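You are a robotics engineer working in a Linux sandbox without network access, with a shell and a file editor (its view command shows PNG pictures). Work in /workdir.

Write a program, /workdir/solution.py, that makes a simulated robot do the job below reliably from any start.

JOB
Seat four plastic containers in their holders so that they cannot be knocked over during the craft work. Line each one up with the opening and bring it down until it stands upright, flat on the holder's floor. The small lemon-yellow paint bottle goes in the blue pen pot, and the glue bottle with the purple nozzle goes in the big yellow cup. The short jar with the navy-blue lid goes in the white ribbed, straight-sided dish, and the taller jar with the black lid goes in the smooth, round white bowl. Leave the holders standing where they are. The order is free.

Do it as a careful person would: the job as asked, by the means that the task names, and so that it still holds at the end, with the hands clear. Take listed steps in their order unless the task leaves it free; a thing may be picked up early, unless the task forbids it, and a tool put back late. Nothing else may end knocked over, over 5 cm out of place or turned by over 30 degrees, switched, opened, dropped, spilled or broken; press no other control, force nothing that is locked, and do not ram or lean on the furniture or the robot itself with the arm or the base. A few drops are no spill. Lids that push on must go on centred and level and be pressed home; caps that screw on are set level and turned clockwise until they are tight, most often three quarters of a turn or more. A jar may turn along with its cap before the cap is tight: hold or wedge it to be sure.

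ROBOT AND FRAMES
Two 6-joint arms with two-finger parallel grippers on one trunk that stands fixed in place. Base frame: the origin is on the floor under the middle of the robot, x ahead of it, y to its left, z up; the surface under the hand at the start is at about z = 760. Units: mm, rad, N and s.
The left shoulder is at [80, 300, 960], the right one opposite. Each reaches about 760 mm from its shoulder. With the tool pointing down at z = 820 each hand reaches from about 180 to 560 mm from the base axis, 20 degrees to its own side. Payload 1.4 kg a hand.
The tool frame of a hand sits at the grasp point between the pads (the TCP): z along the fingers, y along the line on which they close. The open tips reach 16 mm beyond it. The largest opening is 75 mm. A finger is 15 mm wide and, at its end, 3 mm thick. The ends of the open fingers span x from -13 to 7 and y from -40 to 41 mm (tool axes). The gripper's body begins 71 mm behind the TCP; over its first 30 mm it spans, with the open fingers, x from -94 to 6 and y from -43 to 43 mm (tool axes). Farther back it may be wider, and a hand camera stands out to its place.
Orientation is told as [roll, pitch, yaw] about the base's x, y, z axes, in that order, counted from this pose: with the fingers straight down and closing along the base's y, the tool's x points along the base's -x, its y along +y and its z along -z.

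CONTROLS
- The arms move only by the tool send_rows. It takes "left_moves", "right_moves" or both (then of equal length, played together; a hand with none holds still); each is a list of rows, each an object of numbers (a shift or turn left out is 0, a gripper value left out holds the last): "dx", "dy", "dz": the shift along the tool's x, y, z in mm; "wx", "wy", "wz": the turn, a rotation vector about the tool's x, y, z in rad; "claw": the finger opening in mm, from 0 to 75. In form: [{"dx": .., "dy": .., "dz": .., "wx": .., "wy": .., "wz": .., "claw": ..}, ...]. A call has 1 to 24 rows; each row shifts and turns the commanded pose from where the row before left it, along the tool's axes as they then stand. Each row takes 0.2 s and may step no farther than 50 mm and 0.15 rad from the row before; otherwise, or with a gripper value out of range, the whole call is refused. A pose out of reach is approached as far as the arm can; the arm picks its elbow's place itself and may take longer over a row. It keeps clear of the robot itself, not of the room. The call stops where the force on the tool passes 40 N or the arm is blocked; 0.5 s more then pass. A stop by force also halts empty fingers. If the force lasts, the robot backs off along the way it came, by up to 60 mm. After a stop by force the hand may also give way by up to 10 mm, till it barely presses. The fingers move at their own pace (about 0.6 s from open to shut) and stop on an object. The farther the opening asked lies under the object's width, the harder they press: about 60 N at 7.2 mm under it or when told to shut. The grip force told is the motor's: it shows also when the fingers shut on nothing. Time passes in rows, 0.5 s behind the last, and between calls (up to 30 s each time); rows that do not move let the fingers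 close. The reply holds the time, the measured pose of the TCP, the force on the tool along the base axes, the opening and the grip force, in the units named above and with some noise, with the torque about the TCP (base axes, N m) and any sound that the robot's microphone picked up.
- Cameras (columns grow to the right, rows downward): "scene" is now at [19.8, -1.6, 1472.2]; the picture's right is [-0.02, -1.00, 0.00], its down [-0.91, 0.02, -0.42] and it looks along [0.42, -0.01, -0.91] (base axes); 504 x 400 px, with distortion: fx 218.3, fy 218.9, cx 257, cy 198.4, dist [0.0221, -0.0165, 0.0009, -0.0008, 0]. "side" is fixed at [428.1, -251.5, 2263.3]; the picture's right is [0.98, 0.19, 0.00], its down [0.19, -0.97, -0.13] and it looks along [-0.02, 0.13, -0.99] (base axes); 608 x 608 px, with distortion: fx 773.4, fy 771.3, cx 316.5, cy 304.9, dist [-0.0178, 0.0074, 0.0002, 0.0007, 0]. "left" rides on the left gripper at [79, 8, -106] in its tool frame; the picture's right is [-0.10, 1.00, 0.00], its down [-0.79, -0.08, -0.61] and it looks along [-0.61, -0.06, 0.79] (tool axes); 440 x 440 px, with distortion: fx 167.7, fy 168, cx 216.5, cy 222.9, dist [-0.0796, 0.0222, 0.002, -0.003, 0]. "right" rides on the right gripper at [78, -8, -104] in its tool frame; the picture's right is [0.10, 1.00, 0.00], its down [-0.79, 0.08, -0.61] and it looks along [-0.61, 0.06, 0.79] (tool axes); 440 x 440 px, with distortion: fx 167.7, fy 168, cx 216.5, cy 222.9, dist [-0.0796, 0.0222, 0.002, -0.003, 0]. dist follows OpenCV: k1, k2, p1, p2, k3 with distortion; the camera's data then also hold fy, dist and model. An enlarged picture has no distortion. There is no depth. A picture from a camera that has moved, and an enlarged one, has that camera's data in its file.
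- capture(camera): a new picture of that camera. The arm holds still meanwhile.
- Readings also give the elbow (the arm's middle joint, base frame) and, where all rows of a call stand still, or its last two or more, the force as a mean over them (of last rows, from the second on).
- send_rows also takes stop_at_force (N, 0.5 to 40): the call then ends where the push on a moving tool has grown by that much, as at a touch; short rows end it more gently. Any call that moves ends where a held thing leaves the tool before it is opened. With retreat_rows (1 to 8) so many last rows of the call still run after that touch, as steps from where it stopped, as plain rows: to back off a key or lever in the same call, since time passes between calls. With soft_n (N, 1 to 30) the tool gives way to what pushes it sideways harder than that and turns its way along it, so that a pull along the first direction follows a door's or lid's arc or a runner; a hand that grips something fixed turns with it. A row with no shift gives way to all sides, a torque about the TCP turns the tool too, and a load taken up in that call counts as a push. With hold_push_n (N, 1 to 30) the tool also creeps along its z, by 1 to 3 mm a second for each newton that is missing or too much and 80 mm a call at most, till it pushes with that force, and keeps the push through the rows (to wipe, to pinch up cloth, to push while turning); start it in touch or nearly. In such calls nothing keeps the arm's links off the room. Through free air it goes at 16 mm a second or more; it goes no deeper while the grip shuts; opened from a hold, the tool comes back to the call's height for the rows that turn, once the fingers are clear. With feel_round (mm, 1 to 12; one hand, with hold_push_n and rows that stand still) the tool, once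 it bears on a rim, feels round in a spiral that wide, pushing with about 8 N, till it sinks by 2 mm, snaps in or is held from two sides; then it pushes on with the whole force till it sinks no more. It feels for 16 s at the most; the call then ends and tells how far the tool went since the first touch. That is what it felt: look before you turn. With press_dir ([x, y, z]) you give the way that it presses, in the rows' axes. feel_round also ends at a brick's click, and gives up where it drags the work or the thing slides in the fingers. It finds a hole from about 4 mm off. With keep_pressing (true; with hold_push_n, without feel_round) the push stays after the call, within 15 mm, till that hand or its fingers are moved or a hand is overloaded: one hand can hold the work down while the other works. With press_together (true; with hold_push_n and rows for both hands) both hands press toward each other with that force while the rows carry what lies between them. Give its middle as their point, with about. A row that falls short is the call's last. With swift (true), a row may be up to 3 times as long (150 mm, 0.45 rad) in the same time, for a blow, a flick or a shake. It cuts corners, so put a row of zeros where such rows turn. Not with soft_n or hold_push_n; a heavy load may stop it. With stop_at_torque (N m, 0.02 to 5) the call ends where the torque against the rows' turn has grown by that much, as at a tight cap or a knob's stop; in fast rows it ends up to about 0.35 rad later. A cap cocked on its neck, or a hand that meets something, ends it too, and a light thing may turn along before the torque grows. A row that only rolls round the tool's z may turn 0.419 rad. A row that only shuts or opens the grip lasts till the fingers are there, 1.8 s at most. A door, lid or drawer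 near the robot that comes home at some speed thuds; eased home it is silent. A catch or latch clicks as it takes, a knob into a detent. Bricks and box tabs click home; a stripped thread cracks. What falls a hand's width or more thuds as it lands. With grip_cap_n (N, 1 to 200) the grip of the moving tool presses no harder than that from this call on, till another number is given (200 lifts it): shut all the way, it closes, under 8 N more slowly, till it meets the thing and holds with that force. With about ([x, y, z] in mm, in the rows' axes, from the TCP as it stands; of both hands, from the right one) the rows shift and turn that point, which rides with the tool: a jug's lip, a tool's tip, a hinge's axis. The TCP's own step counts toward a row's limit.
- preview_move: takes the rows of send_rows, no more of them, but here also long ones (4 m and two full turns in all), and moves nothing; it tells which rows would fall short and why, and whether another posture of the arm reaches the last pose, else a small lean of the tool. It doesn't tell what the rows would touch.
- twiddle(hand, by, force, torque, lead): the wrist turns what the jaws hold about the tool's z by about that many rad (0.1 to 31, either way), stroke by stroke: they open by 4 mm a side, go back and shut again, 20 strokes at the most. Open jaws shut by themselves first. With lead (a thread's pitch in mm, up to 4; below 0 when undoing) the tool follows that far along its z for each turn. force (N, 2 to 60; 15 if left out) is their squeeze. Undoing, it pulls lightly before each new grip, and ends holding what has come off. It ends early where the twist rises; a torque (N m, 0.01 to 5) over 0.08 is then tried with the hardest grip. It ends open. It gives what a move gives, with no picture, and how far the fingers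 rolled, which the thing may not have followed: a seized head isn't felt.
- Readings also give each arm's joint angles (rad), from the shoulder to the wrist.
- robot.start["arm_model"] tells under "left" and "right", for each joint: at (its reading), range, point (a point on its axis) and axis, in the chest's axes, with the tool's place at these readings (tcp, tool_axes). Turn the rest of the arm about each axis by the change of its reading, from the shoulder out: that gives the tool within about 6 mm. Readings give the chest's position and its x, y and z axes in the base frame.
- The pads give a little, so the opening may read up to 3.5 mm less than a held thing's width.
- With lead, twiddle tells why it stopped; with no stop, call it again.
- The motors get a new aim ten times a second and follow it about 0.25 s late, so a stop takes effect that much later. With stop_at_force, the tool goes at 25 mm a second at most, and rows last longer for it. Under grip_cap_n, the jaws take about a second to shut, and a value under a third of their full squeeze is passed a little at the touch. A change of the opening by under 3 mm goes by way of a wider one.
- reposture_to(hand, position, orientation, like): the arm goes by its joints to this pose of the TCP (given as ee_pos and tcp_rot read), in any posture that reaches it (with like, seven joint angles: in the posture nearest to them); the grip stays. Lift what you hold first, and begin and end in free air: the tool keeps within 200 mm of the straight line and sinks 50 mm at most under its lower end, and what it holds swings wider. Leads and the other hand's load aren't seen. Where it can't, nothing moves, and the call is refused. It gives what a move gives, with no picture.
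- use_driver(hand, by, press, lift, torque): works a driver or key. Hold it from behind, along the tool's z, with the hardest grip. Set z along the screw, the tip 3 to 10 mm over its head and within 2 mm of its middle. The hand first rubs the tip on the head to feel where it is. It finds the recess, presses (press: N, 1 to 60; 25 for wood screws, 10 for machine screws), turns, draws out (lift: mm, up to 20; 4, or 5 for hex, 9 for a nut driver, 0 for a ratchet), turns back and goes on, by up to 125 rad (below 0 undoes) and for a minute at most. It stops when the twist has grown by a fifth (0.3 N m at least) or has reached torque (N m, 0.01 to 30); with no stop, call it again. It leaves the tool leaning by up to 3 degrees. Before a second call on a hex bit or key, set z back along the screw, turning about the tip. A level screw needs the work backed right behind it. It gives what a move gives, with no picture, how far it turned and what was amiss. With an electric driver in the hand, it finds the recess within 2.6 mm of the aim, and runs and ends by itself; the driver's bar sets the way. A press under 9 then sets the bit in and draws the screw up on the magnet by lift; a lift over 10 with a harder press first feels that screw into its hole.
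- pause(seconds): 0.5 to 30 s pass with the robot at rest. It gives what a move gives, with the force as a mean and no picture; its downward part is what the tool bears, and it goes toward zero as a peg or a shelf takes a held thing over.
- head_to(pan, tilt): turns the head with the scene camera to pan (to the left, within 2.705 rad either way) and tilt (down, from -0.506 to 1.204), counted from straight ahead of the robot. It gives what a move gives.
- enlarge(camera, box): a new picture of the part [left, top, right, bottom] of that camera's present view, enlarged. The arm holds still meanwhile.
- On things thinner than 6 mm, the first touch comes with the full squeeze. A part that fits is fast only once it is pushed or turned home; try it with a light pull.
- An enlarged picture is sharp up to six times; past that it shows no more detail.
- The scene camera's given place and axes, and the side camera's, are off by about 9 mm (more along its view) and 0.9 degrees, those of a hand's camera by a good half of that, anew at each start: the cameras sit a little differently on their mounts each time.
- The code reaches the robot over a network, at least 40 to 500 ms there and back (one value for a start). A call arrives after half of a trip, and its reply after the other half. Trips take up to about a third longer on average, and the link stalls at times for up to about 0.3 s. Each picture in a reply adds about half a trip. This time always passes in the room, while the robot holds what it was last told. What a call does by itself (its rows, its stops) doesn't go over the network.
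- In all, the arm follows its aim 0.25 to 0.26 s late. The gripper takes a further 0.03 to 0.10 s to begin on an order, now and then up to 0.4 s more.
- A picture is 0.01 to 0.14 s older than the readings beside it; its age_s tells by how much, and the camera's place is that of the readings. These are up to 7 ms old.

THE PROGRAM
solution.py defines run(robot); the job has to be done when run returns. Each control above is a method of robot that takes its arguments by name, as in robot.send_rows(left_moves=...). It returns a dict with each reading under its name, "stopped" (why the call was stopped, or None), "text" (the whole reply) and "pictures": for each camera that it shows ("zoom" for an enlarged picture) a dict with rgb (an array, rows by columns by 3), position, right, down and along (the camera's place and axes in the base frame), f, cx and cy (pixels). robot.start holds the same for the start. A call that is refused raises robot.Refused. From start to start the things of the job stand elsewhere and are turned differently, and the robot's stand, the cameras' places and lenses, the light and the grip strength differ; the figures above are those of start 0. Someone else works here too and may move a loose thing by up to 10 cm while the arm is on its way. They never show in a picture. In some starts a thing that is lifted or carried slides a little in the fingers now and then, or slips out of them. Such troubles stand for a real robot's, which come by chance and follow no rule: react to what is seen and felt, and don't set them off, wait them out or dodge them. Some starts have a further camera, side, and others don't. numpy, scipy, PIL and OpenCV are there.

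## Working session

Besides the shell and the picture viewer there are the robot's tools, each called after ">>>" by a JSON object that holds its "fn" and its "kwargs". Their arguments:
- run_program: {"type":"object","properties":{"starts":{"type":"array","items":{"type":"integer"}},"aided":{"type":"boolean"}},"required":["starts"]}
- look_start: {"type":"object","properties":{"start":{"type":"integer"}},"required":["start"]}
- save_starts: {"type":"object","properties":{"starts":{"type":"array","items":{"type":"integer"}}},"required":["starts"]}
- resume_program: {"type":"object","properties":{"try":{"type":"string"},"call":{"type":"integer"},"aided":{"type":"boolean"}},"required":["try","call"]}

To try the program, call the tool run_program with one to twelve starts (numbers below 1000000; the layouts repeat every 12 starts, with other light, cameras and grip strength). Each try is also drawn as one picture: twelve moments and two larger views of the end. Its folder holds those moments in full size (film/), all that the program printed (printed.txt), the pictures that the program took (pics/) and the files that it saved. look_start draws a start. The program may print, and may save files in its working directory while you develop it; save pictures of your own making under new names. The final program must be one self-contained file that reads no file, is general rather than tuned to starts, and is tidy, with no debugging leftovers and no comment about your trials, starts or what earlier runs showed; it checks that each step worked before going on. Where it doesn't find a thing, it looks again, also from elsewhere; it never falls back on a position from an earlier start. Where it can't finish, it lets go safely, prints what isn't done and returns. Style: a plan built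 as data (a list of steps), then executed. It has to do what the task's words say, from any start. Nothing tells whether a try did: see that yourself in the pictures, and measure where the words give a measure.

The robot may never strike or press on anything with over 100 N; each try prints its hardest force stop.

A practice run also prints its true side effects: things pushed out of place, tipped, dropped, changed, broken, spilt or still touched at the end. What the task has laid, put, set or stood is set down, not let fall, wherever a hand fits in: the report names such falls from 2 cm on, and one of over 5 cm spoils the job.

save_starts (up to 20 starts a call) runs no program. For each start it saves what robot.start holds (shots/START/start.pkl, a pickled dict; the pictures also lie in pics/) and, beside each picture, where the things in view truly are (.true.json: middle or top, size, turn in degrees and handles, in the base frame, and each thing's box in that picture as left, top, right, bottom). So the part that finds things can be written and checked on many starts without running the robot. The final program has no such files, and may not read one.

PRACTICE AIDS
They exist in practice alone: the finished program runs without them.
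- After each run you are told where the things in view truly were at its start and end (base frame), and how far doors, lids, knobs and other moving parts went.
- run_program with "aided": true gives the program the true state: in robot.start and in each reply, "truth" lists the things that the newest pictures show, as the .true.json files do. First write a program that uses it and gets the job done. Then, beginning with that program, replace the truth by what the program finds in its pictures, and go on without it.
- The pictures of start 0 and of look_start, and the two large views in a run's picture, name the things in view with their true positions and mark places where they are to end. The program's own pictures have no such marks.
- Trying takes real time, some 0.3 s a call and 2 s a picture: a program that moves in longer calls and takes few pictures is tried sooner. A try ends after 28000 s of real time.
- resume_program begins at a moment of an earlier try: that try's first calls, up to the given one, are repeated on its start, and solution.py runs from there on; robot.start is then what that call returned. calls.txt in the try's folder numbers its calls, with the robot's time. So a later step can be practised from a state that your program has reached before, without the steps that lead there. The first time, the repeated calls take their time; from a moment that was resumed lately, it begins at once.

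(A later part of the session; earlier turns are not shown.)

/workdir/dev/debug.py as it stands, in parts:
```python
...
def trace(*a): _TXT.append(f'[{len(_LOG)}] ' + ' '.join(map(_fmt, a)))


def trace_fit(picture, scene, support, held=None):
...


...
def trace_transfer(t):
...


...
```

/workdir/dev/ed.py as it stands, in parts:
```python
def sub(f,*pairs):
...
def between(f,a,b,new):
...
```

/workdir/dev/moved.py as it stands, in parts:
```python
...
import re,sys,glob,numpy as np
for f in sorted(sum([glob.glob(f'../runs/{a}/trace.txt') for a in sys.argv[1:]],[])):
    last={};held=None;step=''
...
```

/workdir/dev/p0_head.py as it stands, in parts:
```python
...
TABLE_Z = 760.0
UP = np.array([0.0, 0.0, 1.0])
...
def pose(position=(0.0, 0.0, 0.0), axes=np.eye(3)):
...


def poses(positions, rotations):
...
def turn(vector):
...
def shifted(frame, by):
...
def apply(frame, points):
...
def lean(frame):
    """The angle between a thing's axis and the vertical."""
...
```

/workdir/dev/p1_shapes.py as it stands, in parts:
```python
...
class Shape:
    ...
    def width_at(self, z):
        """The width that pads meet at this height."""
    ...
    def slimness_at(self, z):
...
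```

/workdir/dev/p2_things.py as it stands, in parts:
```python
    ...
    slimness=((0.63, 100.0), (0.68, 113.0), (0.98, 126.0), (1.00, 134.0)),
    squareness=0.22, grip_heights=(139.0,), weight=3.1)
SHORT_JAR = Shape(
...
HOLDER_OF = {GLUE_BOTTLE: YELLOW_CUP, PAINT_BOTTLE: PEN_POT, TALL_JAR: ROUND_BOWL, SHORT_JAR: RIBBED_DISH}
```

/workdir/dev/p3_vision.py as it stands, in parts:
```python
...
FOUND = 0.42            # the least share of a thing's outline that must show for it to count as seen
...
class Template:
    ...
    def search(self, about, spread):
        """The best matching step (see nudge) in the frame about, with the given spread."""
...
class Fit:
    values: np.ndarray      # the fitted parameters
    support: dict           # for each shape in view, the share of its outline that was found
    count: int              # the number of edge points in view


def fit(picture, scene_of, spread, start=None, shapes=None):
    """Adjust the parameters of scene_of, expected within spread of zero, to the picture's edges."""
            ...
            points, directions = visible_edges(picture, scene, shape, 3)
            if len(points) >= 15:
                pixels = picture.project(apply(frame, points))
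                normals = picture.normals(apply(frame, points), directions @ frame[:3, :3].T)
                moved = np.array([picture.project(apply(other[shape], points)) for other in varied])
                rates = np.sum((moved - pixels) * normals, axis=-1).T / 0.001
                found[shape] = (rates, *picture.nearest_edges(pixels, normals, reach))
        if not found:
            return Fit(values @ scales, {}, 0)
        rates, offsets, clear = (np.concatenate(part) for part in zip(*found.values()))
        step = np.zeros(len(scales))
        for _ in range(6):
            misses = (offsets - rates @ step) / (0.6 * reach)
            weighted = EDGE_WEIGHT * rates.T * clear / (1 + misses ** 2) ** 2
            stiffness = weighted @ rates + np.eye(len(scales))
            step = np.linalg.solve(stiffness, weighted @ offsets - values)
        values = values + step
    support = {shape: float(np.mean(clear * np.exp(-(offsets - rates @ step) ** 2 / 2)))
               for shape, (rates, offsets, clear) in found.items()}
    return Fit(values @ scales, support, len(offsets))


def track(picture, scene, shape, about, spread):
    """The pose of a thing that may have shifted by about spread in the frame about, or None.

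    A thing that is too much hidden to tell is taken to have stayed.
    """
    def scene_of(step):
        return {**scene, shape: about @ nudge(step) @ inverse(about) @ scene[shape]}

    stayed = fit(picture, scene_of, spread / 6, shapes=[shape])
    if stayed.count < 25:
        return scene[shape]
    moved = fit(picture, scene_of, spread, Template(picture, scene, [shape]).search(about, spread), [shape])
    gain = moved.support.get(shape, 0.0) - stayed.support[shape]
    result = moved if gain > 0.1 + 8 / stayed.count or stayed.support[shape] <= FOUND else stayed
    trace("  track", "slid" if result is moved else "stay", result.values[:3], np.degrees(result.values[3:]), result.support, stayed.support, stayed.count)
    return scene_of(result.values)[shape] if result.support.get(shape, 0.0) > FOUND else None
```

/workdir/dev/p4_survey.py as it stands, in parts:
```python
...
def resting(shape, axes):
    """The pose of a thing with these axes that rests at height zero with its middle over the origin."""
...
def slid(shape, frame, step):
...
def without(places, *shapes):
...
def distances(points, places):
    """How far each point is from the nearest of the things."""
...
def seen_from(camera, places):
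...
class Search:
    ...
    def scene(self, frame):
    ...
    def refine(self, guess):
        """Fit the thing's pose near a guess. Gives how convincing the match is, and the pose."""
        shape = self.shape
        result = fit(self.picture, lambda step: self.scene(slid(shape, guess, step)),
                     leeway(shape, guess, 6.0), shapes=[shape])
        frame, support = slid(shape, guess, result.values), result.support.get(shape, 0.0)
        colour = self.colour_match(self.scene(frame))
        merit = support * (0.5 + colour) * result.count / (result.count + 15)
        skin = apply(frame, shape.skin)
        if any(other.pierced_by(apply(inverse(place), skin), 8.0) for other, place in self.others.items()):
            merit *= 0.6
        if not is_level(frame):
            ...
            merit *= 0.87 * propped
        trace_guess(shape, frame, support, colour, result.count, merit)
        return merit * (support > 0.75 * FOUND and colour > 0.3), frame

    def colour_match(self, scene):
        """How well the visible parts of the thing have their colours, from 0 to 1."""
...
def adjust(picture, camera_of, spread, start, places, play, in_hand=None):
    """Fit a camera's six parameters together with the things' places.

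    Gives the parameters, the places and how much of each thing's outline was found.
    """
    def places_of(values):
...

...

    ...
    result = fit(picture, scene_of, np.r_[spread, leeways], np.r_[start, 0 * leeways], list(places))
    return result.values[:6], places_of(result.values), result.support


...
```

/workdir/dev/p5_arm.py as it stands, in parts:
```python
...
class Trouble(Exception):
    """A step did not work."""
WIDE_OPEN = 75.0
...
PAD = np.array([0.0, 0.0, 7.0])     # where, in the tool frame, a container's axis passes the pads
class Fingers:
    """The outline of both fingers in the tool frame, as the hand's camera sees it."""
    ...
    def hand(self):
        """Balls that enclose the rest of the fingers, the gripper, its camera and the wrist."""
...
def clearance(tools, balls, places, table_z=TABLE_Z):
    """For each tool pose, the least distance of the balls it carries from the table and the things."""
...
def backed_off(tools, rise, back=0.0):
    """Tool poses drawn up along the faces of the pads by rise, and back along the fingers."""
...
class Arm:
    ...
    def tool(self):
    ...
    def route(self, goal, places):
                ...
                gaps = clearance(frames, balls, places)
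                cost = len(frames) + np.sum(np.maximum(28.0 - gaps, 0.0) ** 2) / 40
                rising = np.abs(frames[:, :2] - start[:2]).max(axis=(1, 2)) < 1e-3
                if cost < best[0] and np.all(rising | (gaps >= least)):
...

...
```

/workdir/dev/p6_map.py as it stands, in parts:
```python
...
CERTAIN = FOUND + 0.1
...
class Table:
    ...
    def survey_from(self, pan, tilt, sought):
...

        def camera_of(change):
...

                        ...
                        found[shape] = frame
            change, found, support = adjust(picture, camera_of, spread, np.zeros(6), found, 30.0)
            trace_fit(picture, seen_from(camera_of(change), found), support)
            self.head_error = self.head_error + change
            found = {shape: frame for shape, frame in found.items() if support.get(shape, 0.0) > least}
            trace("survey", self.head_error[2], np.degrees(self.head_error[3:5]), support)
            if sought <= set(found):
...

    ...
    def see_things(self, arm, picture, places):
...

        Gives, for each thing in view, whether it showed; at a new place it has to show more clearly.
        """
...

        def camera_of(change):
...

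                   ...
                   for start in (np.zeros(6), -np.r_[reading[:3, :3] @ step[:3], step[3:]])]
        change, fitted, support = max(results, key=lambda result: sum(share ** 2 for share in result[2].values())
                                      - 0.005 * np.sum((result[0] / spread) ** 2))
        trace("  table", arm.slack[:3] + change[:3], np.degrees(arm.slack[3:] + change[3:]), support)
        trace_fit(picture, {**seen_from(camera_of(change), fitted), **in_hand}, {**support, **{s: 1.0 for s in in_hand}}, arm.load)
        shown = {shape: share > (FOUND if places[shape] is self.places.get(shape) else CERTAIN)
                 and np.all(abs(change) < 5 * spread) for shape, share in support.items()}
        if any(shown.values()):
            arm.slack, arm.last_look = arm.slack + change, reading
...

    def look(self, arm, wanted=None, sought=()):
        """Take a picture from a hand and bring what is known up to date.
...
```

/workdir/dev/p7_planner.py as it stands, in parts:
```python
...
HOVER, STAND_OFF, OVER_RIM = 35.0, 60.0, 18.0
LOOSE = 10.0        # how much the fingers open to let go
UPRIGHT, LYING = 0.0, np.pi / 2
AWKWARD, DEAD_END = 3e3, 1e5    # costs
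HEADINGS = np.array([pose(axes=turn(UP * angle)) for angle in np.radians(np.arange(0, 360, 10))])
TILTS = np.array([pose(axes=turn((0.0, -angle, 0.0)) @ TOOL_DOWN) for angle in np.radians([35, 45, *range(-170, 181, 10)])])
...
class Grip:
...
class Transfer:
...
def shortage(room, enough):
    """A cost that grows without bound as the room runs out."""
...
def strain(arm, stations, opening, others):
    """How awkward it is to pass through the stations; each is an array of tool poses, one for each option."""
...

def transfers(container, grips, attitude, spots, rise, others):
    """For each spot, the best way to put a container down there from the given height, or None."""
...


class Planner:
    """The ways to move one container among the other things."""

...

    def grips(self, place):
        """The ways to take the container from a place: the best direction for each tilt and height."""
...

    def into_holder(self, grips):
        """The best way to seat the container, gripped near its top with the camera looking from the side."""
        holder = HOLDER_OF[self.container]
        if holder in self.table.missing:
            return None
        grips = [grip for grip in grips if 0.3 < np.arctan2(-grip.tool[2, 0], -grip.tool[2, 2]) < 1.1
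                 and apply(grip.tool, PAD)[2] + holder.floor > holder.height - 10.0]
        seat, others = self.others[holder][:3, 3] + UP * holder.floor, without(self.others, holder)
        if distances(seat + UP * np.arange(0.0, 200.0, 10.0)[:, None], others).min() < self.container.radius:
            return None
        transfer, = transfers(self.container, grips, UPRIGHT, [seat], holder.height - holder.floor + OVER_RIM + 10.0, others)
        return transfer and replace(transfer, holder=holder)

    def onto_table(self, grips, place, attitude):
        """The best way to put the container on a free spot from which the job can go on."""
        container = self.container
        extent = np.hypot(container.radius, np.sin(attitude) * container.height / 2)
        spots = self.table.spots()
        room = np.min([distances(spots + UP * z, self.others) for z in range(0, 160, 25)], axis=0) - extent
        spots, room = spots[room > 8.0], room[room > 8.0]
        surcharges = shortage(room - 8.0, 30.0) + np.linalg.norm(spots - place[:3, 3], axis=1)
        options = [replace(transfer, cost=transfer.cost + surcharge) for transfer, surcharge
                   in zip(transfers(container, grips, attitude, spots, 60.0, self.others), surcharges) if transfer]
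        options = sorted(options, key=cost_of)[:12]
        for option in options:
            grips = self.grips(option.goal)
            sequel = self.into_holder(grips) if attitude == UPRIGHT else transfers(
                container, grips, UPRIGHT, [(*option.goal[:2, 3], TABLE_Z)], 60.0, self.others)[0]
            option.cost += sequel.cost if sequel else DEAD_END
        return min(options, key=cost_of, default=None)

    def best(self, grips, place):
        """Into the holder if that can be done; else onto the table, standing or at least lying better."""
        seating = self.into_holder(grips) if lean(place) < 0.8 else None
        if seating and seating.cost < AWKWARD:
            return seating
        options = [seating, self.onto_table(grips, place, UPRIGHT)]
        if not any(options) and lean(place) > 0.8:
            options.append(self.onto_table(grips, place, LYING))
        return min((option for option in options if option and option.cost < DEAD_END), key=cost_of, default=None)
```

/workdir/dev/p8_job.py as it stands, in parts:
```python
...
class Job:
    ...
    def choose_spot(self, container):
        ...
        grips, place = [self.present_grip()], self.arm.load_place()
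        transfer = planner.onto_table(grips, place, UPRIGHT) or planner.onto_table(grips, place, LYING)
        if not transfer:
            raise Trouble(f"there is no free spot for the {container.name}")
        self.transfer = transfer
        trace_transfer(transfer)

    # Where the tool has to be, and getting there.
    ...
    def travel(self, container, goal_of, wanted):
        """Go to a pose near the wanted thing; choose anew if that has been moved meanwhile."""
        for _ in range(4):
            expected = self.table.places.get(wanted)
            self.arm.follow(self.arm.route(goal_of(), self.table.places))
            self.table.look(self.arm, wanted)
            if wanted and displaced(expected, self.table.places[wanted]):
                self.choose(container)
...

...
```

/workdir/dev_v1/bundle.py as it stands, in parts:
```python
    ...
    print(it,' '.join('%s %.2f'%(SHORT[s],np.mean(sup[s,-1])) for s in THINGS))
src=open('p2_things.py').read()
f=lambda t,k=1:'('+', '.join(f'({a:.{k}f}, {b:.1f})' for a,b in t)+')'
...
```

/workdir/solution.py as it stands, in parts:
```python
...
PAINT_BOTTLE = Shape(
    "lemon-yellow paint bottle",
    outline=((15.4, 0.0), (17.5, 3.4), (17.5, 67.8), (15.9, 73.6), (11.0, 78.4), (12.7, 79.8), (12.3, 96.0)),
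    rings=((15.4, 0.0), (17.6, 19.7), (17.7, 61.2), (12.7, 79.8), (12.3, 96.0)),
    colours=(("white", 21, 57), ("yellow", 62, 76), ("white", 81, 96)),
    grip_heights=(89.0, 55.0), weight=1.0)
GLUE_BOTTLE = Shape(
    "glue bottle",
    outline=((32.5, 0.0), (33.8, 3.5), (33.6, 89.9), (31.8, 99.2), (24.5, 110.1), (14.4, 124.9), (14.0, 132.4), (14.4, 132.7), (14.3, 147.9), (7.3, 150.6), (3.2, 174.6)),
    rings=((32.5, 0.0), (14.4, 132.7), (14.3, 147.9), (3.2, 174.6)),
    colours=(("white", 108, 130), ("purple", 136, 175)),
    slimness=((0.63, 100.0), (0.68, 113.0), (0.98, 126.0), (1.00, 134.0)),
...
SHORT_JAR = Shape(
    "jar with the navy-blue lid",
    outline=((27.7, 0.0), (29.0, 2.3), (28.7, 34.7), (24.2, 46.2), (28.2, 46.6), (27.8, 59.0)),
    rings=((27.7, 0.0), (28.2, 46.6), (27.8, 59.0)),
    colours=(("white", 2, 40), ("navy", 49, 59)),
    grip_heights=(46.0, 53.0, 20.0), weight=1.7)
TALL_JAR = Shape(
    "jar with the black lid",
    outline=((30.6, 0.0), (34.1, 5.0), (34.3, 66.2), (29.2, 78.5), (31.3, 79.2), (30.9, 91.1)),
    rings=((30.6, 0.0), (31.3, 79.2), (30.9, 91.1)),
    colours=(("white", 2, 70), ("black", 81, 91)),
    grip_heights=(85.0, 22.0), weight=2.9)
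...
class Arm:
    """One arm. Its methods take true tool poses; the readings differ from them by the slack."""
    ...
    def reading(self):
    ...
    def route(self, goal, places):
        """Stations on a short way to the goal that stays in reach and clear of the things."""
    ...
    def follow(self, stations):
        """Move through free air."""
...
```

```bash
cd /workdir/dev && mkdir -p ../dev_v2 && cp p[0-9]*.py debug.py ../dev_v2/ && python3 - <<'E'
from ed import *
between('p7_planner.py','def transfers(','class Planner','''def transfers(container, grips, attitude, spots, rise, others, surcharges=0.0):
    """Ways to put a container down from the given height, the best first.

    There is one for each spot or, if the container is to lie, for each direction.
    """
    best = {}
    for grip in grips:
        rolled = pose(axes=turn((attitude, 0.0, 0.0))) @ HEADINGS[::18 if container.oval else 1]
        frame = resting(container, rolled[np.argmin((rolled @ grip.tool)[:, 2, 2])][:3, :3])
        goals = poses(spots, Rotation.identity())[:, None] @ HEADINGS @ frame
        tools = goals @ grip.tool
        costs = grip.cost + surcharges + strain(grip.arm, [tools, shifted(tools, UP * rise)], grip.width + LOOSE, others)
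        for spot, heading in np.argwhere(np.isfinite(costs)):
            key = heading if attitude == LYING else spot
            if key not in best or costs[spot, heading] < best[key].cost:
                best[key] = Transfer(grip, goals[spot, heading], costs[spot, heading])
    return sorted(best.values(), key=cost_of)


''')
between('p7_planner.py','    def grips(self','    def into_holder','''    def holds(self):
        """Tool poses in the container's frame, by tilt and direction, with the width held and a cost."""
        container = self.container
        for rank, height in enumerate(container.grip_heights):
            options = pose(UP * height) @ HEADINGS @ TILTS[:, None] @ pose(-PAD)
            options = options[clearance(options[:, 0], Fingers(WIDE_OPEN).hand(), {container: pose()}, -np.inf) > 1.0]
            width, slimness = container.width_at(height), container.slimness_at(height)
            if slimness < 1.0:
                yield options[:, 0::18], width * slimness, 400.0 * rank
                options = options[:, 9::18]
            yield options, width, 400.0 * rank

    def grips(self, place):
        """The ways to take the container from a place: the best direction for each tilt and height."""
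        grips = []
        for options, width, cost in self.holds():
            tools = place @ options
            stations = [tools, backed_off(tools, HOVER / 2), backed_off(tools, HOVER), backed_off(tools, HOVER, STAND_OFF)]
            openings = (WIDE_OPEN, min(width + 12.0, WIDE_OPEN))
            for arm in self.arms:
                costs = np.array([strain(arm, stations, opening, self.others) + cost + 400.0 * narrow
                                  for narrow, opening in enumerate(openings)])
                for tilt in np.flatnonzero(np.isfinite(costs).any(axis=(0, 2))):
                    narrow, heading = np.unravel_index(costs[:, tilt].argmin(), costs[:, tilt].shape)
                    grips.append(Grip(arm, options[tilt, heading], openings[narrow], width, costs[narrow, tilt, heading]))
        return grips

''')
between('p7_planner.py','    def into_holder',None,'''    def into_holder(self, grips):
        """The best way, if any, to seat the container, gripped near its top with the camera looking from the side."""
        holder = HOLDER_OF[self.container]
        if holder in self.table.missing:
            return []
        grips = [grip for grip in grips if 0.3 < np.arctan2(-grip.tool[2, 0], -grip.tool[2, 2]) < 1.1
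                 and apply(grip.tool, PAD)[2] + holder.floor > holder.height - 10.0]
        seat, others = self.others[holder][:3, 3] + UP * holder.floor, without(self.others, holder)
        if distances(seat + UP * np.arange(0.0, 200.0, 10.0)[:, None], others).min() < self.container.radius:
            return []
        rise = holder.height - holder.floor + OVER_RIM + 10.0
        return [replace(option, holder=holder) for option in transfers(self.container, grips, UPRIGHT, [seat], rise, others)]

    def onto_table(self, grips, place, attitude):
        """Ways to put the container on a free spot; each costs more the harder the next move will be."""
        container = self.container
        extent = np.hypot(container.radius, np.sin(attitude) * container.height / 2)
        spots = self.table.spots()
        room = np.min([distances(spots + UP * z, self.others) for z in range(0, 160, 25)], axis=0) - extent
        spots, room = spots[room > 8.0], room[room > 8.0]
        surcharges = shortage(room - 8.0, 30.0) + np.linalg.norm(spots - place[:3, 3], axis=1)
        options = transfers(container, grips, attitude, spots, 60.0, self.others, surcharges[:, None])[:20]
        for option in options:
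            grips = self.grips(option.goal)
            sequels = self.into_holder(grips) if attitude == UPRIGHT else transfers(
                container, grips, UPRIGHT, [(*option.goal[:2, 3], TABLE_Z)], 60.0, {})
            option.cost += min(map(cost_of, sequels), default=DEAD_END)
        return options

    def best(self, grips, place):
        """Into the holder if that can be done; else onto the table, standing or at least lying better."""
        fallen = lean(place) > 0.8
        options = [] if fallen else self.into_holder(grips)
        for attitude in (UPRIGHT, LYING)[:1 + fallen]:
            if min(map(cost_of, options), default=np.inf) > AWKWARD * (1 + fallen):
                options += self.onto_table(grips, place, attitude)
        return min((option for option in options if option.cost < DEAD_END), key=cost_of, default=None)


''')
sub('p8_job.py','''        transfer = planner.onto_table(grips, place, UPRIGHT) or planner.onto_table(grips, place, LYING)
        if not transfer:
            raise Trouble(f"there is no free spot for the {container.name}")
        self.transfer = transfer
        trace_transfer(transfer)
''','''        options = planner.onto_table(grips, place, UPRIGHT) or planner.onto_table(grips, place, LYING)
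        if not options:
            raise Trouble(f"there is no free spot for the {container.name}")
        self.transfer = min(options, key=cost_of)
        trace_transfer(self.transfer)
''')
sub('p2_things.py','grip_heights=(139.0,)','grip_heights=(139.0, 65.0)')
sub('p5_arm.py','''                cost = len(frames) + np.sum(np.maximum(28.0 - gaps, 0.0) ** 2) / 40
''','''                slope = abs(stations[0][2, 3] - stations[2][2, 3])
                cost = len(frames) + slope / 5 + np.sum(np.maximum(28.0 - gaps, 0.0) ** 2) / 40
''')
E
(python3 pl.py 1 40 fallen > a.txt &  python3 pl.py 2 40 fallen > b.txt; wait); grep -h -e ROUTE -e '!!!' a.txt b.txt | cut -c1-260; grep -h lean90 a.txt b.txt | cut -c1-200; grep -c SEAT a.txt b.txt
```

```text
10 glu [ 594. -203.  781.] lean 90 dir 129 gap 6 | !!!! no hand has the room and the reach to move the glue bottle
7 glu [ 450. -252.  781.] lean 90 dir 10 gap 16 | !!!! no hand has the room and the reach to move the glue bottle
10 pnt [554. -53. 778.] lean 90 dir -109 gap 12 | !!!! no hand has the room and the reach to move the lemon-yellow paint bottle
7 glu [ 410. -264.  781.] lean 90 dir 35 gap 17 | !!!! no hand has the room and the reach to move the glue bottle
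2 pnt [ 591. -218.  778.] lean 90 dir -52 gap 15 | !!!! no hand has the room and the reach to move the lemon-yellow paint bottle
11 tjar [451. 319. 794.] lean 90 dir 23 gap 48 | l t130 h85 21->lean90 1023 (3s) | r t60 h85 550->lean0 676 (4s) | l t35 h85 1->SEAT 2 (0s)
9 sjar [509. 142. 789.] lean 90 dir -14 gap 28 | l t120 h46 48->lean90 1614 (4s) | r t-50 h46 93->lean0 1113 (5s) | l t35 h46 1->SEAT 2 (0s)
6 glu [ 450. -150.  781.] lean 90 dir 24 gap 41 | r t130 h65 402->lean90 3675 (1s) | l t60 h139 1823->lean0 1978 (2s) | r t40 h139 2->SEAT 4 (0s)
0 tjar [445. 262. 794.] lean 90 dir -2 gap 30 | l t130 h85 2->lean90 990 (3s) | r t60 h85 569->lean0 689 (3s) | l t35 h85 1->SEAT 2 (0s)
6 glu [ 505. -227.  781.] lean 90 dir -44 gap 5 | r t130 h65 880->lean90 4103 (1s) | l t60 h139 1823->lean0 1978 (1s) | r t40 h139 2->SEAT 4 (0s)
14 pnt [ 552. -101.  778.] lean 90 dir 23 gap 8 | r t140 h55 3123->lean90 7253 (2s) | l t-60 h89 797->lean0 1595 (2s) | r t45 h89 10->SEAT 19 (0s)
10 tjar [469. 263. 806.] lean 180 dir 100 gap 41 | l t130 h22 1095->lean90 2510 (2s) | l t60 h85 563->lean0 686 (2s) | l t35 h85 1->SEAT 2 (0s)
2 sjar [525.  57. 789.] lean 90 dir -45 gap 3 | l t130 h20 1312->lean90 2413 (5s) | r t50 h46 911->lean0 979 (6s) | l t35 h46 1->SEAT 2 (0s)
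14 pnt [525. -80. 778.] lean 90 dir 48 gap 51 | r t130 h89 781->lean90 2822 (2s) | l t-60 h89 797->lean0 1595 (2s) | r t45 h89 10->SEAT 19 (0s)
10 pnt [ 530. -123.  778.] lean 90 dir -99 gap 11 | r t80 h55 7814->lean90 9595 (2s) | r t60 h89 925->lean0 1031 (3s) | r t40 h89 1->SEAT 3 (0s)
2 tjar [538. 301. 806.] lean 180 dir 131 gap 16 | l t-130 h22 425->lean90 2572 (2s) | r t-50 h85 166->lean0 908 (3s) | l t35 h85 2->SEAT 4 (0s)
8 sjar [462. 137. 790.] lean 180 dir -31 gap 18 | l t-130 h20 881->lean90 2868 (4s) | l t50 h46 920->lean0 977 (6s) | l t35 h46 1->SEAT 3 (0s)
11 glu [ 398. -296.  781.] lean 90 dir 36 gap 43 | r t120 h65 524->lean90 3036 (1s) | r t60 h65 1259->lean0 1434 (2s) | r t40 h139 2->SEAT 3 (0s)
9 sjar [566. 133. 789.] lean 90 dir -44 gap 7 | l t110 h20 1173->lean90 2796 (5s) | r t-40 h46 385->lean0 1110 (6s) | l t35 h46 1->SEAT 2 (0s)
10 sjar [485. 128. 789.] lean 90 dir -13 gap 46 | l t130 h46 6->lean90 1356 (4s) | r t50 h46 1152->lean0 1216 (5s) | l t35 h46 1->SEAT 2 (0s)
8 pnt [558.   0. 778.] lean 90 dir -27 gap 38 | l t130 h89 1262->lean90 3494 (2s) | l t60 h89 805->lean0 908 (3s) | r t35 h89 1->SEAT 2 (0s)
8 pnt [525.  50. 778.] lean 90 dir 9 gap 46 | l t120 h89 799->lean90 2688 (4s) | l t60 h89 805->lean0 908 (4s) | r t35 h89 1->SEAT 2 (0s)
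4 tjar [415. 207. 794.] lean 90 dir -22 gap 54 | l t130 h85 4->lean90 1361 (2s) | r t60 h85 705->lean0 822 (3s) | l t35 h85 2->SEAT 3 (0s)
2 tjar [567. 324. 806.] lean 180 dir -54 gap 12 | l t-130 h22 425->lean90 2605 (2s) | r t-50 h85 166->lean0 908 (2s) | l t35 h85 2->SEAT 4 (0s)
14 tjar [569. 327. 794.] lean 90 dir 49 gap 11 | l t120 h85 98->lean90 1095 (2s) | r t60 h85 578->lean0 717 (2s) | l t35 h85 1->SEAT 3 (0s)
7 tjar [447. 272. 806.] lean 180 dir -28 gap 66 | l t-120 h22 483->lean90 2373 (2s) | r t-50 h85 85->lean0 1070 (2s) | l t35 h85 1->SEAT 2 (0s)
7 tjar [516. 295. 806.] lean 180 dir -102 gap 1 | l t-120 h22 483->lean90 2413 (2s) | r t-50 h85 89->lean0 1074 (2s) | l t35 h85 1->SEAT 2 (0s)
11 sjar [648.  75. 790.] lean 180 dir -172 gap 33 | l t-130 h20 1157->lean90 3282 (3s) | r t-50 h46 35->lean0 1042 (5s) | l t35 h46 1->SEAT 2 (0s)
11 sjar [490. 196. 790.] lean 180 dir -128 gap 62 | l t-130 h20 882->lean90 2835 (5s) | l t50 h46 903->lean0 961 (5s) | l t35 h46 1->SEAT 2 (0s)
9 pnt [472.  17. 778.] lean 90 dir 6 gap 0 | l t110 h55 1720->lean90 4711 (2s) | r t-50 h89 253->lean0 1016 (3s) | r t35 h89 2->SEAT 4 (0s)
2 glu [ 477. -147.  781.] lean 90 dir -35 gap 49 | l t130 h65 411->lean90 1574 (1s) | r t60 h139 690->lean0 850 (1s) | r t45 h139 10->SEAT 20 (0s)
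14 pnt [ 575. -202.  778.] lean 90 dir -6 gap 16 | r t140 h55 3081->lean90 7288 (2s) | l t-60 h89 797->lean0 1595 (2s) | r t45 h89 10->SEAT 19 (0s)
2 glu [ 474. -253.  781.] lean 90 dir -36 gap 14 | r t110 h65 580->lean90 2337 (1s) | r t60 h139 771->lean0 905 (1s) | r t45 h139 10->SEAT 20 (0s)
14 glu [ 496. -214.  781.] lean 90 dir 7 gap 34 | r t120 h65 413->lean90 2292 (2s) | r t60 h139 769->lean0 903 (1s) | r t45 h139 10->SEAT 20 (0s)
2 tjar [478. 270. 794.] lean 90 dir 26 gap 40 | l t130 h85 46->lean90 977 (3s) | r t60 h85 578->lean0 717 (2s) | l t35 h85 1->SEAT 3 (0s)
0 pnt [555. -33. 778.] lean 90 dir -43 gap 17 | l t130 h55 1826->lean90 3149 (3s) | r t60 h89 830->lean0 942 (3s) | r t35 h89 1->SEAT 2 (0s)
10 sjar [471.  69. 790.] lean 180 dir 43 gap 52 | l t-130 h20 881->lean90 2857 (6s) | r t-50 h46 48->lean0 1065 (6s) | l t35 h46 1->SEAT 3 (0s)
5 sjar [426. 178. 789.] lean 90 dir 43 gap 73 | r t130 h46 6->lean90 1047 (6s) | l t50 h46 876->lean0 936 (6s) | l t35 h46 1->SEAT 2 (0s)
a.txt:38
b.txt:37
```

```bash
cd /workdir/dev && python3 - <<'E'
from ed import *
sub('p8_job.py','''        """Go to a pose near the wanted thing; choose anew if that has been moved meanwhile."""
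        for _ in range(4):
            expected = self.table.places.get(wanted)
            self.arm.follow(self.arm.route(goal_of(), self.table.places))
            self.table.look(self.arm, wanted)
''','''        """Go to a pose near the wanted thing, with a look before coming down; choose anew if it has been moved."""
        for coming_down in (False, True, True, True, True):
            expected = self.table.places.get(wanted)
            stations = self.arm.route(goal_of(), self.table.places)
            self.arm.follow(stations if coming_down else stations[:-1])
            self.table.look(self.arm, wanted if coming_down else None)
''')
sub('p3_vision.py','''    count: int              # the number of edge points in view
''','''    counts: dict            # and the number of its edge points in view
''','return Fit(values @ scales, {}, 0)','return Fit(values @ scales, {}, {})',
'return Fit(values @ scales, support, len(offsets))','return Fit(values @ scales, support, {shape: len(parts[0]) for shape, parts in found.items()})',
'if stayed.count < 25:','if stayed.counts.get(shape, 0) < 25:','8 / stayed.count or','8 / stayed.counts[shape] or','stayed.support, stayed.count)','stayed.support, stayed.counts)')
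sub('p4_survey.py','''        frame, support = slid(shape, guess, result.values), result.support.get(shape, 0.0)
        colour = self.colour_match(self.scene(frame))
        merit = support * (0.5 + colour) * result.count / (result.count + 15)
''','''        frame = slid(shape, guess, result.values)
        support, count = result.support.get(shape, 0.0), result.counts.get(shape, 0)
        colour = self.colour_match(self.scene(frame))
        merit = support * (0.5 + colour) * count / (count + 15)
''','colour, result.count, merit)','colour, count, merit)',
'''    Gives the parameters, the places and how much of each thing's outline was found.''','''    Gives the parameters, the places and the fit.''',
'places_of(result.values), result.support','places_of(result.values), result')
sub('p6_map.py','''            change, found, support = adjust(picture, camera_of, spread, np.zeros(6), found, 30.0)
            trace_fit(picture, seen_from(camera_of(change), found), support)
''','''            change, found, result = adjust(picture, camera_of, spread, np.zeros(6), found, 30.0)
            trace_fit(picture, seen_from(camera_of(change), found), result.support)
''','if support.get(shape, 0.0) > least}','if result.support.get(shape, 0.0) > least}','self.head_error[3:5]), support)','self.head_error[3:5]), result.support)',
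'''        Gives, for each thing in view, whether it showed; at a new place it has to show more clearly.''',
'''        Gives, for each thing of which enough is in view, whether it showed; at a new place it has to show more clearly.''',
'''        change, fitted, support = max(results, key=lambda result: sum(share ** 2 for share in result[2].values())
                                      - 0.005 * np.sum((result[0] / spread) ** 2))
        trace("  table", arm.slack[:3] + change[:3], np.degrees(arm.slack[3:] + change[3:]), support)
        trace_fit(picture, {**seen_from(camera_of(change), fitted), **in_hand}, {**support, **{s: 1.0 for s in in_hand}}, arm.load)
        shown = {shape: share > (FOUND if places[shape] is self.places.get(shape) else CERTAIN)
                 and np.all(abs(change) < 5 * spread) for shape, share in support.items()}
''','''        change, fitted, result = max(results, key=lambda option: sum(share ** 2 for share in option[2].support.values())
                                     - 0.005 * np.sum((option[0] / spread) ** 2))
        trace("  table", arm.slack[:3] + change[:3], np.degrees(arm.slack[3:] + change[3:]), {s: "%.2f/%d" % (v, result.counts[s]) for s, v in result.support.items()})
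        trace_fit(picture, {**seen_from(camera_of(change), fitted), **in_hand}, {**result.support, **{s: 1.0 for s in in_hand}}, arm.load)
        shown = {shape: share > (FOUND if places[shape] is self.places.get(shape) else CERTAIN + 4 / result.counts[shape])
                 and np.all(abs(change) < 5 * spread)
                 for shape, share in result.support.items() if share > FOUND or result.counts[shape] > 50}
''')
E
cat > drop.py <<'E'


# ---- practice only: let go of containers in mid-carry
_DROP = {}
_send = Arm.send


def _dropping_send(self, rows, aim, **options):
    if self.load in _DROP and not options and len(rows) > 5:
        k = int(_DROP.pop(self.load) * len(rows))
        rows = rows[:k + 3]
        rows[k] = {**rows[k], 'claw': float(min(75, self.held_at + 14))}
        trace('      DROP', self.load, k)
        aim = self.aim
        for r in rows: aim = aim @ pose([r[c] for c in ('dx', 'dy', 'dz')], turn([r[c] for c in ('wx', 'wy', 'wz')]))
        self.state = self.robot.send_rows(**{self.name + '_moves': rows})
        return _send(self, [{'claw': 0.0}, {}], self.reading() if self.state['stopped'] else aim)
    return _send(self, rows, aim, **options)


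Arm.send = _dropping_send
_run2 = run


def run(robot):
    rng = np.random.default_rng(int(abs(sum(t['yaw'] for t in robot.start['truth']))))
    for c in WHICH(rng): _DROP[c] = rng.uniform(0.1, 0.85)
    _run2(robot)


def WHICH(rng): return [[GLUE_BOTTLE, PAINT_BOTTLE][rng.integers(2)], TALL_JAR, SHORT_JAR]
E
cat > mk.sh <<'E'
cd /workdir/dev; cat p[0-9]*.py debug.py $1 > ../solution.py; python3 -m py_compile ../solution.py
E
python3 sv.py 015_start20 && sh mk.sh drop.py
```

```text
015_start20 5 5.8s missing []
015_start20 39 5.7s missing []
015_start20 74 6.1s missing []
015_start20 107 7.2s missing []
015_start20 138 5.4s missing []
```

>>> {"fn": "run_program", "kwargs": {"starts": [0,4,5], "aided": true}}

```text
start 0: the program ran to its end; ended at 1097 s after 504 calls; force stops 0; side effects: lemon bottle tipped; picture: runs/016_start0/film.png
truly, at the start (base frame, mm): paint bottle middle [423.0, 22.0, 806.0], turned 131.0 degrees; pen pot middle [552.0, -121.0, 809.0], turned 76.0 degrees; blue paint jar middle [430.0, 130.0, 788.0], turned -90.0 degrees; mixing dish middle [549.0, 76.0, 783.0], turned 47.0 degrees; glue bottle middle [390.0, -71.0, 847.0], turned 177.0 degrees; yellow cup middle [514.0, -398.0, 835.0], turned 78.0 degrees; black paint jar middle [408.0, 361.0, 804.0], turned -92.0 degrees; bead bowl middle [575.0, 293.0, 785.0], turned -85.0 degrees; black paint lid middle [408.0, 361.0, 845.0], turned -92.0 degrees; blue paint lid middle [430.0, 130.0, 813.0], turned -90.0 degrees; bottle cap middle [423.0, 22.0, 848.0], turned 131.0 degrees; small wooden heart middle [679.0, 410.0, 763.0], turned -80.0 degrees; pine plaque middle [730.0, 270.0, 766.0], turned -90.0 degrees; wooden star middle [743.0, 476.0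, 763.0], turned -70.0 degrees; fine brush middle [749.0, 141.0, 764.0], turned -2.0 degrees; slatted wooden heart middle [829.0, -218.0, 764.0], turned 154.0 degrees
truly, at the end (base frame, mm): paint bottle middle [445.0, -282.0, 17.0], turned 42.0 degrees; pen pot middle [552.0, -121.0, 809.0], turned 76.0 degrees; blue paint jar middle [544.0, 78.0, 796.0], turned 30.0 degrees; mixing dish middle [549.0, 76.0, 783.0], turned 48.0 degrees; glue bottle middle [514.0, -399.0, 883.0], turned 136.0 degrees; yellow cup middle [514.0, -398.0, 835.0], turned 77.0 degrees; black paint jar middle [575.0, 293.0, 818.0], turned -96.0 degrees; bead bowl middle [575.0, 293.0, 785.0], turned -85.0 degrees
carry: the lemon-yellow paint bottle slipped out of the fingers
find: the lemon-yellow paint bottle was not found
lift: the jar with the black lid slipped out of the fingers
carry: the jar with the black lid slipped out of the fingers
carry: the jar with the navy-blue lid slipped out of the fingers
find: the lemon-yellow paint bottle was not found
find: the lemon-yellow paint bottle was not found
find: the lemon-yellow paint bottle was not found
find: the lemon-yellow paint bottle was not found
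find: the lemon-yellow paint bottle was not found
find: the lemon-yellow paint bottle was not found
Not done: the lemon-yellow paint bottle is not seated in the blue pen pot.

start 4: the program ran to its end; ended at 540 s after 266 calls; force stops 0; side effects: none; picture: runs/016_start4/film.png
truly, at the start (base frame, mm): paint bottle middle [451.0, -109.0, 806.0], turned 32.0 degrees; pen pot middle [545.0, -131.0, 809.0], turned -64.0 degrees; blue paint jar middle [430.0, 80.0, 788.0], turned -90.0 degrees; mixing dish middle [538.0, 21.0, 783.0], turned -162.0 degrees; glue bottle middle [407.0, -208.0, 847.0], turned -38.0 degrees; yellow cup middle [475.0, -350.0, 835.0], turned -84.0 degrees; black paint jar middle [438.0, 199.0, 804.0], turned 9.0 degrees; bead bowl middle [566.0, 275.0, 785.0], turned -73.0 degrees; black paint lid middle [438.0, 199.0, 845.0], turned 9.0 degrees; blue paint lid middle [430.0, 80.0, 813.0], turned -90.0 degrees; bottle cap middle [451.0, -109.0, 848.0], turned 32.0 degrees; small wooden heart middle [679.0, 360.0, 763.0], turned -80.0 degrees; pine plaque middle [730.0, 220.0, 766.0], turned -90.0 degrees; wooden star middle [743.0, 426.0, 763.0], turned -70.0 degrees; fine brush middle [749.0, 91.0, 764.0], turned -2.0 degrees; wooden tag middle [810.0, 370.0, 763.0], turned -102.0 degrees
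truly, at the end (base frame, mm): paint bottle middle [547.0, -131.0, 810.0], turned 33.0 degrees; pen pot middle [545.0, -131.0, 809.0], turned -64.0 degrees; blue paint jar middle [539.0, 19.0, 796.0], turned -108.0 degrees; mixing dish middle [538.0, 21.0, 783.0], turned -161.0 degrees; glue bottle middle [477.0, -350.0, 884.0], turned -57.0 degrees; yellow cup middle [477.0, -350.0, 835.0], turned -85.0 degrees; black paint jar middle [567.0, 275.0, 818.0], turned 28.0 degrees; bead bowl middle [567.0, 275.0, 785.0], turned -72.0 degrees
carry: the lemon-yellow paint bottle slipped out of the fingers
carry: the jar with the black lid slipped out of the fingers
carry: the jar with the navy-blue lid slipped out of the fingers

start 5: the program ran to its end; ended at 636 s after 311 calls; force stops 0; side effects: none; picture: runs/016_start5/film.png
truly, at the start (base frame, mm): paint bottle middle [399.0, -18.0, 806.0], turned -168.0 degrees; pen pot middle [529.0, -35.0, 809.0], turned 70.0 degrees; blue paint jar middle [430.0, 130.0, 788.0], turned -90.0 degrees; mixing dish middle [562.0, 111.0, 783.0], turned -118.0 degrees; glue bottle middle [386.0, -239.0, 847.0], turned -89.0 degrees; yellow cup middle [475.0, -354.0, 835.0], turned -177.0 degrees; black paint jar middle [445.0, 328.0, 804.0], turned -141.0 degrees; bead bowl middle [568.0, 299.0, 785.0], turned 4.0 degrees; black paint lid middle [445.0, 328.0, 845.0], turned -141.0 degrees; blue paint lid middle [430.0, 130.0, 813.0], turned -90.0 degrees; bottle cap middle [399.0, -18.0, 848.0], turned -168.0 degrees; small wooden heart middle [679.0, 410.0, 763.0], turned -80.0 degrees; pine plaque middle [730.0, 270.0, 766.0], turned -90.0 degrees; wooden star middle [743.0, 476.0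, 763.0], turned -70.0 degrees; fine brush middle [749.0, 141.0, 764.0], turned -2.0 degrees; wooden tag middle [810.0, 420.0, 763.0], turned -102.0 degrees
truly, at the end (base frame, mm): paint bottle middle [532.0, -33.0, 810.0], turned -180.0 degrees; pen pot middle [529.0, -35.0, 809.0], turned 70.0 degrees; blue paint jar middle [569.0, 109.0, 796.0], turned -82.0 degrees; mixing dish middle [567.0, 110.0, 783.0], turned -117.0 degrees; glue bottle middle [478.0, -362.0, 883.0], turned -108.0 degrees; yellow cup middle [478.0, -362.0, 835.0], turned 170.0 degrees; black paint jar middle [568.0, 299.0, 818.0], turned -144.0 degrees; bead bowl middle [568.0, 299.0, 785.0], turned 4.0 degrees
carry: the glue bottle slipped out of the fingers
approach: the right hand has no clear way
carry: the jar with the black lid slipped out of the fingers
carry: the jar with the navy-blue lid slipped out of the fingers
```

```bash
cd /workdir/dev && cat > brief.py <<'E'
# brief.py run... : the story of a try
import re,sys,glob
for f in sorted(sum([glob.glob(f'../runs/{a}/trace.txt') for a in sys.argv[1:]],[])):
    print('==',f.split('/')[2]); true={}; place={}; prev=''
    for l in open(f):
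        l=re.sub(' +',' ',l.strip()).replace('.0,',',').replace('.0]',']')
        m=re.match(r'\[\d+\] TRUE (\w+) (.*)',l)
        if m: true[m[1]]=m[2]
        m=re.match(r'\[\d+\] place (\w+) (.*)',l)
        if m: place[m[1]]=m[2]
        m=re.match(r'\[\d+\] CHOOSE (\w+)',l)
        if m: c=m[1]; head='%s true %s%s'%(c,true.get(c),' seen '+place.pop(c) if c in place else '')
        if ' transfer ' in l:
            m=re.match(r'(\[\d+\]) transfer (\w)\w+ (t .* op \d+) (\d+)\S+ to (\w+) \[(.*?)\] (lean \d+) .* (\d+)\.\d+$',l)
            print(m[1],head,'|',m[2],m[3],m[4],'->',m[5] if m[5]!='None' else m[7],m[8]); head=''
        elif re.search('TROUBLE|DROP|relocated|TEXT|STOP|MOVE',l) and 'slipped out' not in l:
            if l.split(']',1)[1]!=prev: print('   ',l[:130])
            prev=l.split(']',1)[1]
        if 'RELEASE' in l: place={}
E
python3 brief.py '016_*' | grep -v "relocated pnt None" | awk '!/not found/ || n++<1'; grep "TRUE pnt" ../runs/016_start0/trace.txt
```

```text
== 016_start0
[8] glu true None | r t 35 h 139 op 75 2 -> cup 3
[46] pnt true None | r t 40 h 89 op 75 2 -> pot 3
    [62] DROP pnt 4
    [64] TEXT heard: thud, thud
    [97] TROUBLE the lemon-yellow paint bottle was not found
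[109] tjar true None | l t 35 h 85 op 75 1 -> bowl 1
    [120] STOP stopped in row 10 (left hand): the held thing left the tool; the commanded pose is now the measured one
[136] tjar true [409, 359, 804] 0 | l t 35 h 85 op 75 1 -> bowl 2
    [148] DROP tjar 3
[166] sjar true None | l t 35 h 46 op 75 0 -> dish 1
    [178] DROP sjar 8
    [199] relocated sjar None
    [201] relocated sjar [374.2 187.5 789. ]
    [203] relocated sjar [468.2 116.3 789. ]
    [207] relocated sjar None
    [209] relocated sjar [ 776.9 -151.4 789. ]
    [211] relocated sjar [461.1 122.8 789. ]
[213] sjar true [430, 151, 789] 90 -127.00 seen [436.5 139.4 789. ] lean 90 dir 146 | l t -50 h 46 op 75 16 -> lean 0 993
[284] sjar true [440, 113, 788] 0 | l t 35 h 46 op 75 1 -> dish 3
[356] tjar true [412, 360, 804] 0 | l t 35 h 85 op 75 0 -> bowl 1
== 016_start4
[8] glu true None | r t 35 h 139 op 75 1 -> cup 2
[44] pnt true None | r t 35 h 89 op 75 0 -> pot 0
    [57] DROP pnt 6
    [58] TEXT heard: thud, thud
[67] pnt true [460, -28, 777] 91 -163.00 seen [476.1 -42.8 777.5] lean 90 dir 104 | l t -70 h 89 op 37 1176 -> lean 0 2672
[105] tjar true None | l t 35 h 85 op 75 0 -> bowl 2
    [117] DROP tjar 7
    [118] TEXT heard: thud
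[127] pnt true [415, -71, 806] 0 | r t 35 h 89 op 75 0 -> pot 0
[169] tjar true [509, 209, 804] 0 | l t 35 h 85 op 75 1 -> bowl 1
[202] sjar true None | r t 35 h 46 op 75 0 -> dish 0
    [214] DROP sjar 3
[225] sjar true [436, 85, 788] 0 | r t 35 h 46 op 75 0 -> dish 0
== 016_start5
[8] glu true None | r t 35 h 139 op 75 1 -> cup 4
    [19] DROP glu 12
    [20] TEXT heard: thud
[29] glu true [541, -288, 781] 90 -96.00 seen [ 555.4 -272.1 781.3] lean 90 dir -6 | r t 110 h 139 op 41 802 -> lean 90 2626
    [29] TROUBLE the right hand has no clear way
[37] pnt true None | r t 35 h 89 op 75 1 -> pot 1
[72] tjar true None | l t 35 h 85 op 75 0 -> bowl 1
    [84] DROP tjar 3
[94] tjar true [461, 324, 804] 0 | l t 40 h 85 op 75 0 -> bowl 0
[128] sjar true None | l t 40 h 46 op 75 0 -> dish 0
    [141] DROP sjar 7
    [142] TEXT heard: thud
[151] sjar true [494, 117, 788] 0 | l t 40 h 46 op 75 0 -> dish 1
[186] glu true [541, -288, 781] 90 -96.00 seen [ 563.3 -280.1 781.3] lean 90 dir -6 | r t 110 h 139 op 41 811 -> lean 90 2226
[231] glu true [386, -156, 781] 90 19.00 seen [ 402. -147.6 781.3] lean 90 dir 111 | r t 60 h 139 op 75 640 -> lean 0 767
[272] glu true [444, -231, 847] 0 | r t 35 h 139 op 75 0 -> cup 1
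[60]       TRUE pnt [423.0, 22.0, 807.0] 0 
[61]       TRUE pnt [423.0, 22.0, 831.0] 0 
[63]       TRUE pnt [362.0, -48.0, 777.0] 90 -10.00
[64]       TRUE pnt [453.0, -252.0, 25.0] 105 -100.00
[65]       TRUE pnt [445.0, -282.0, 17.0] 91 42.00
```

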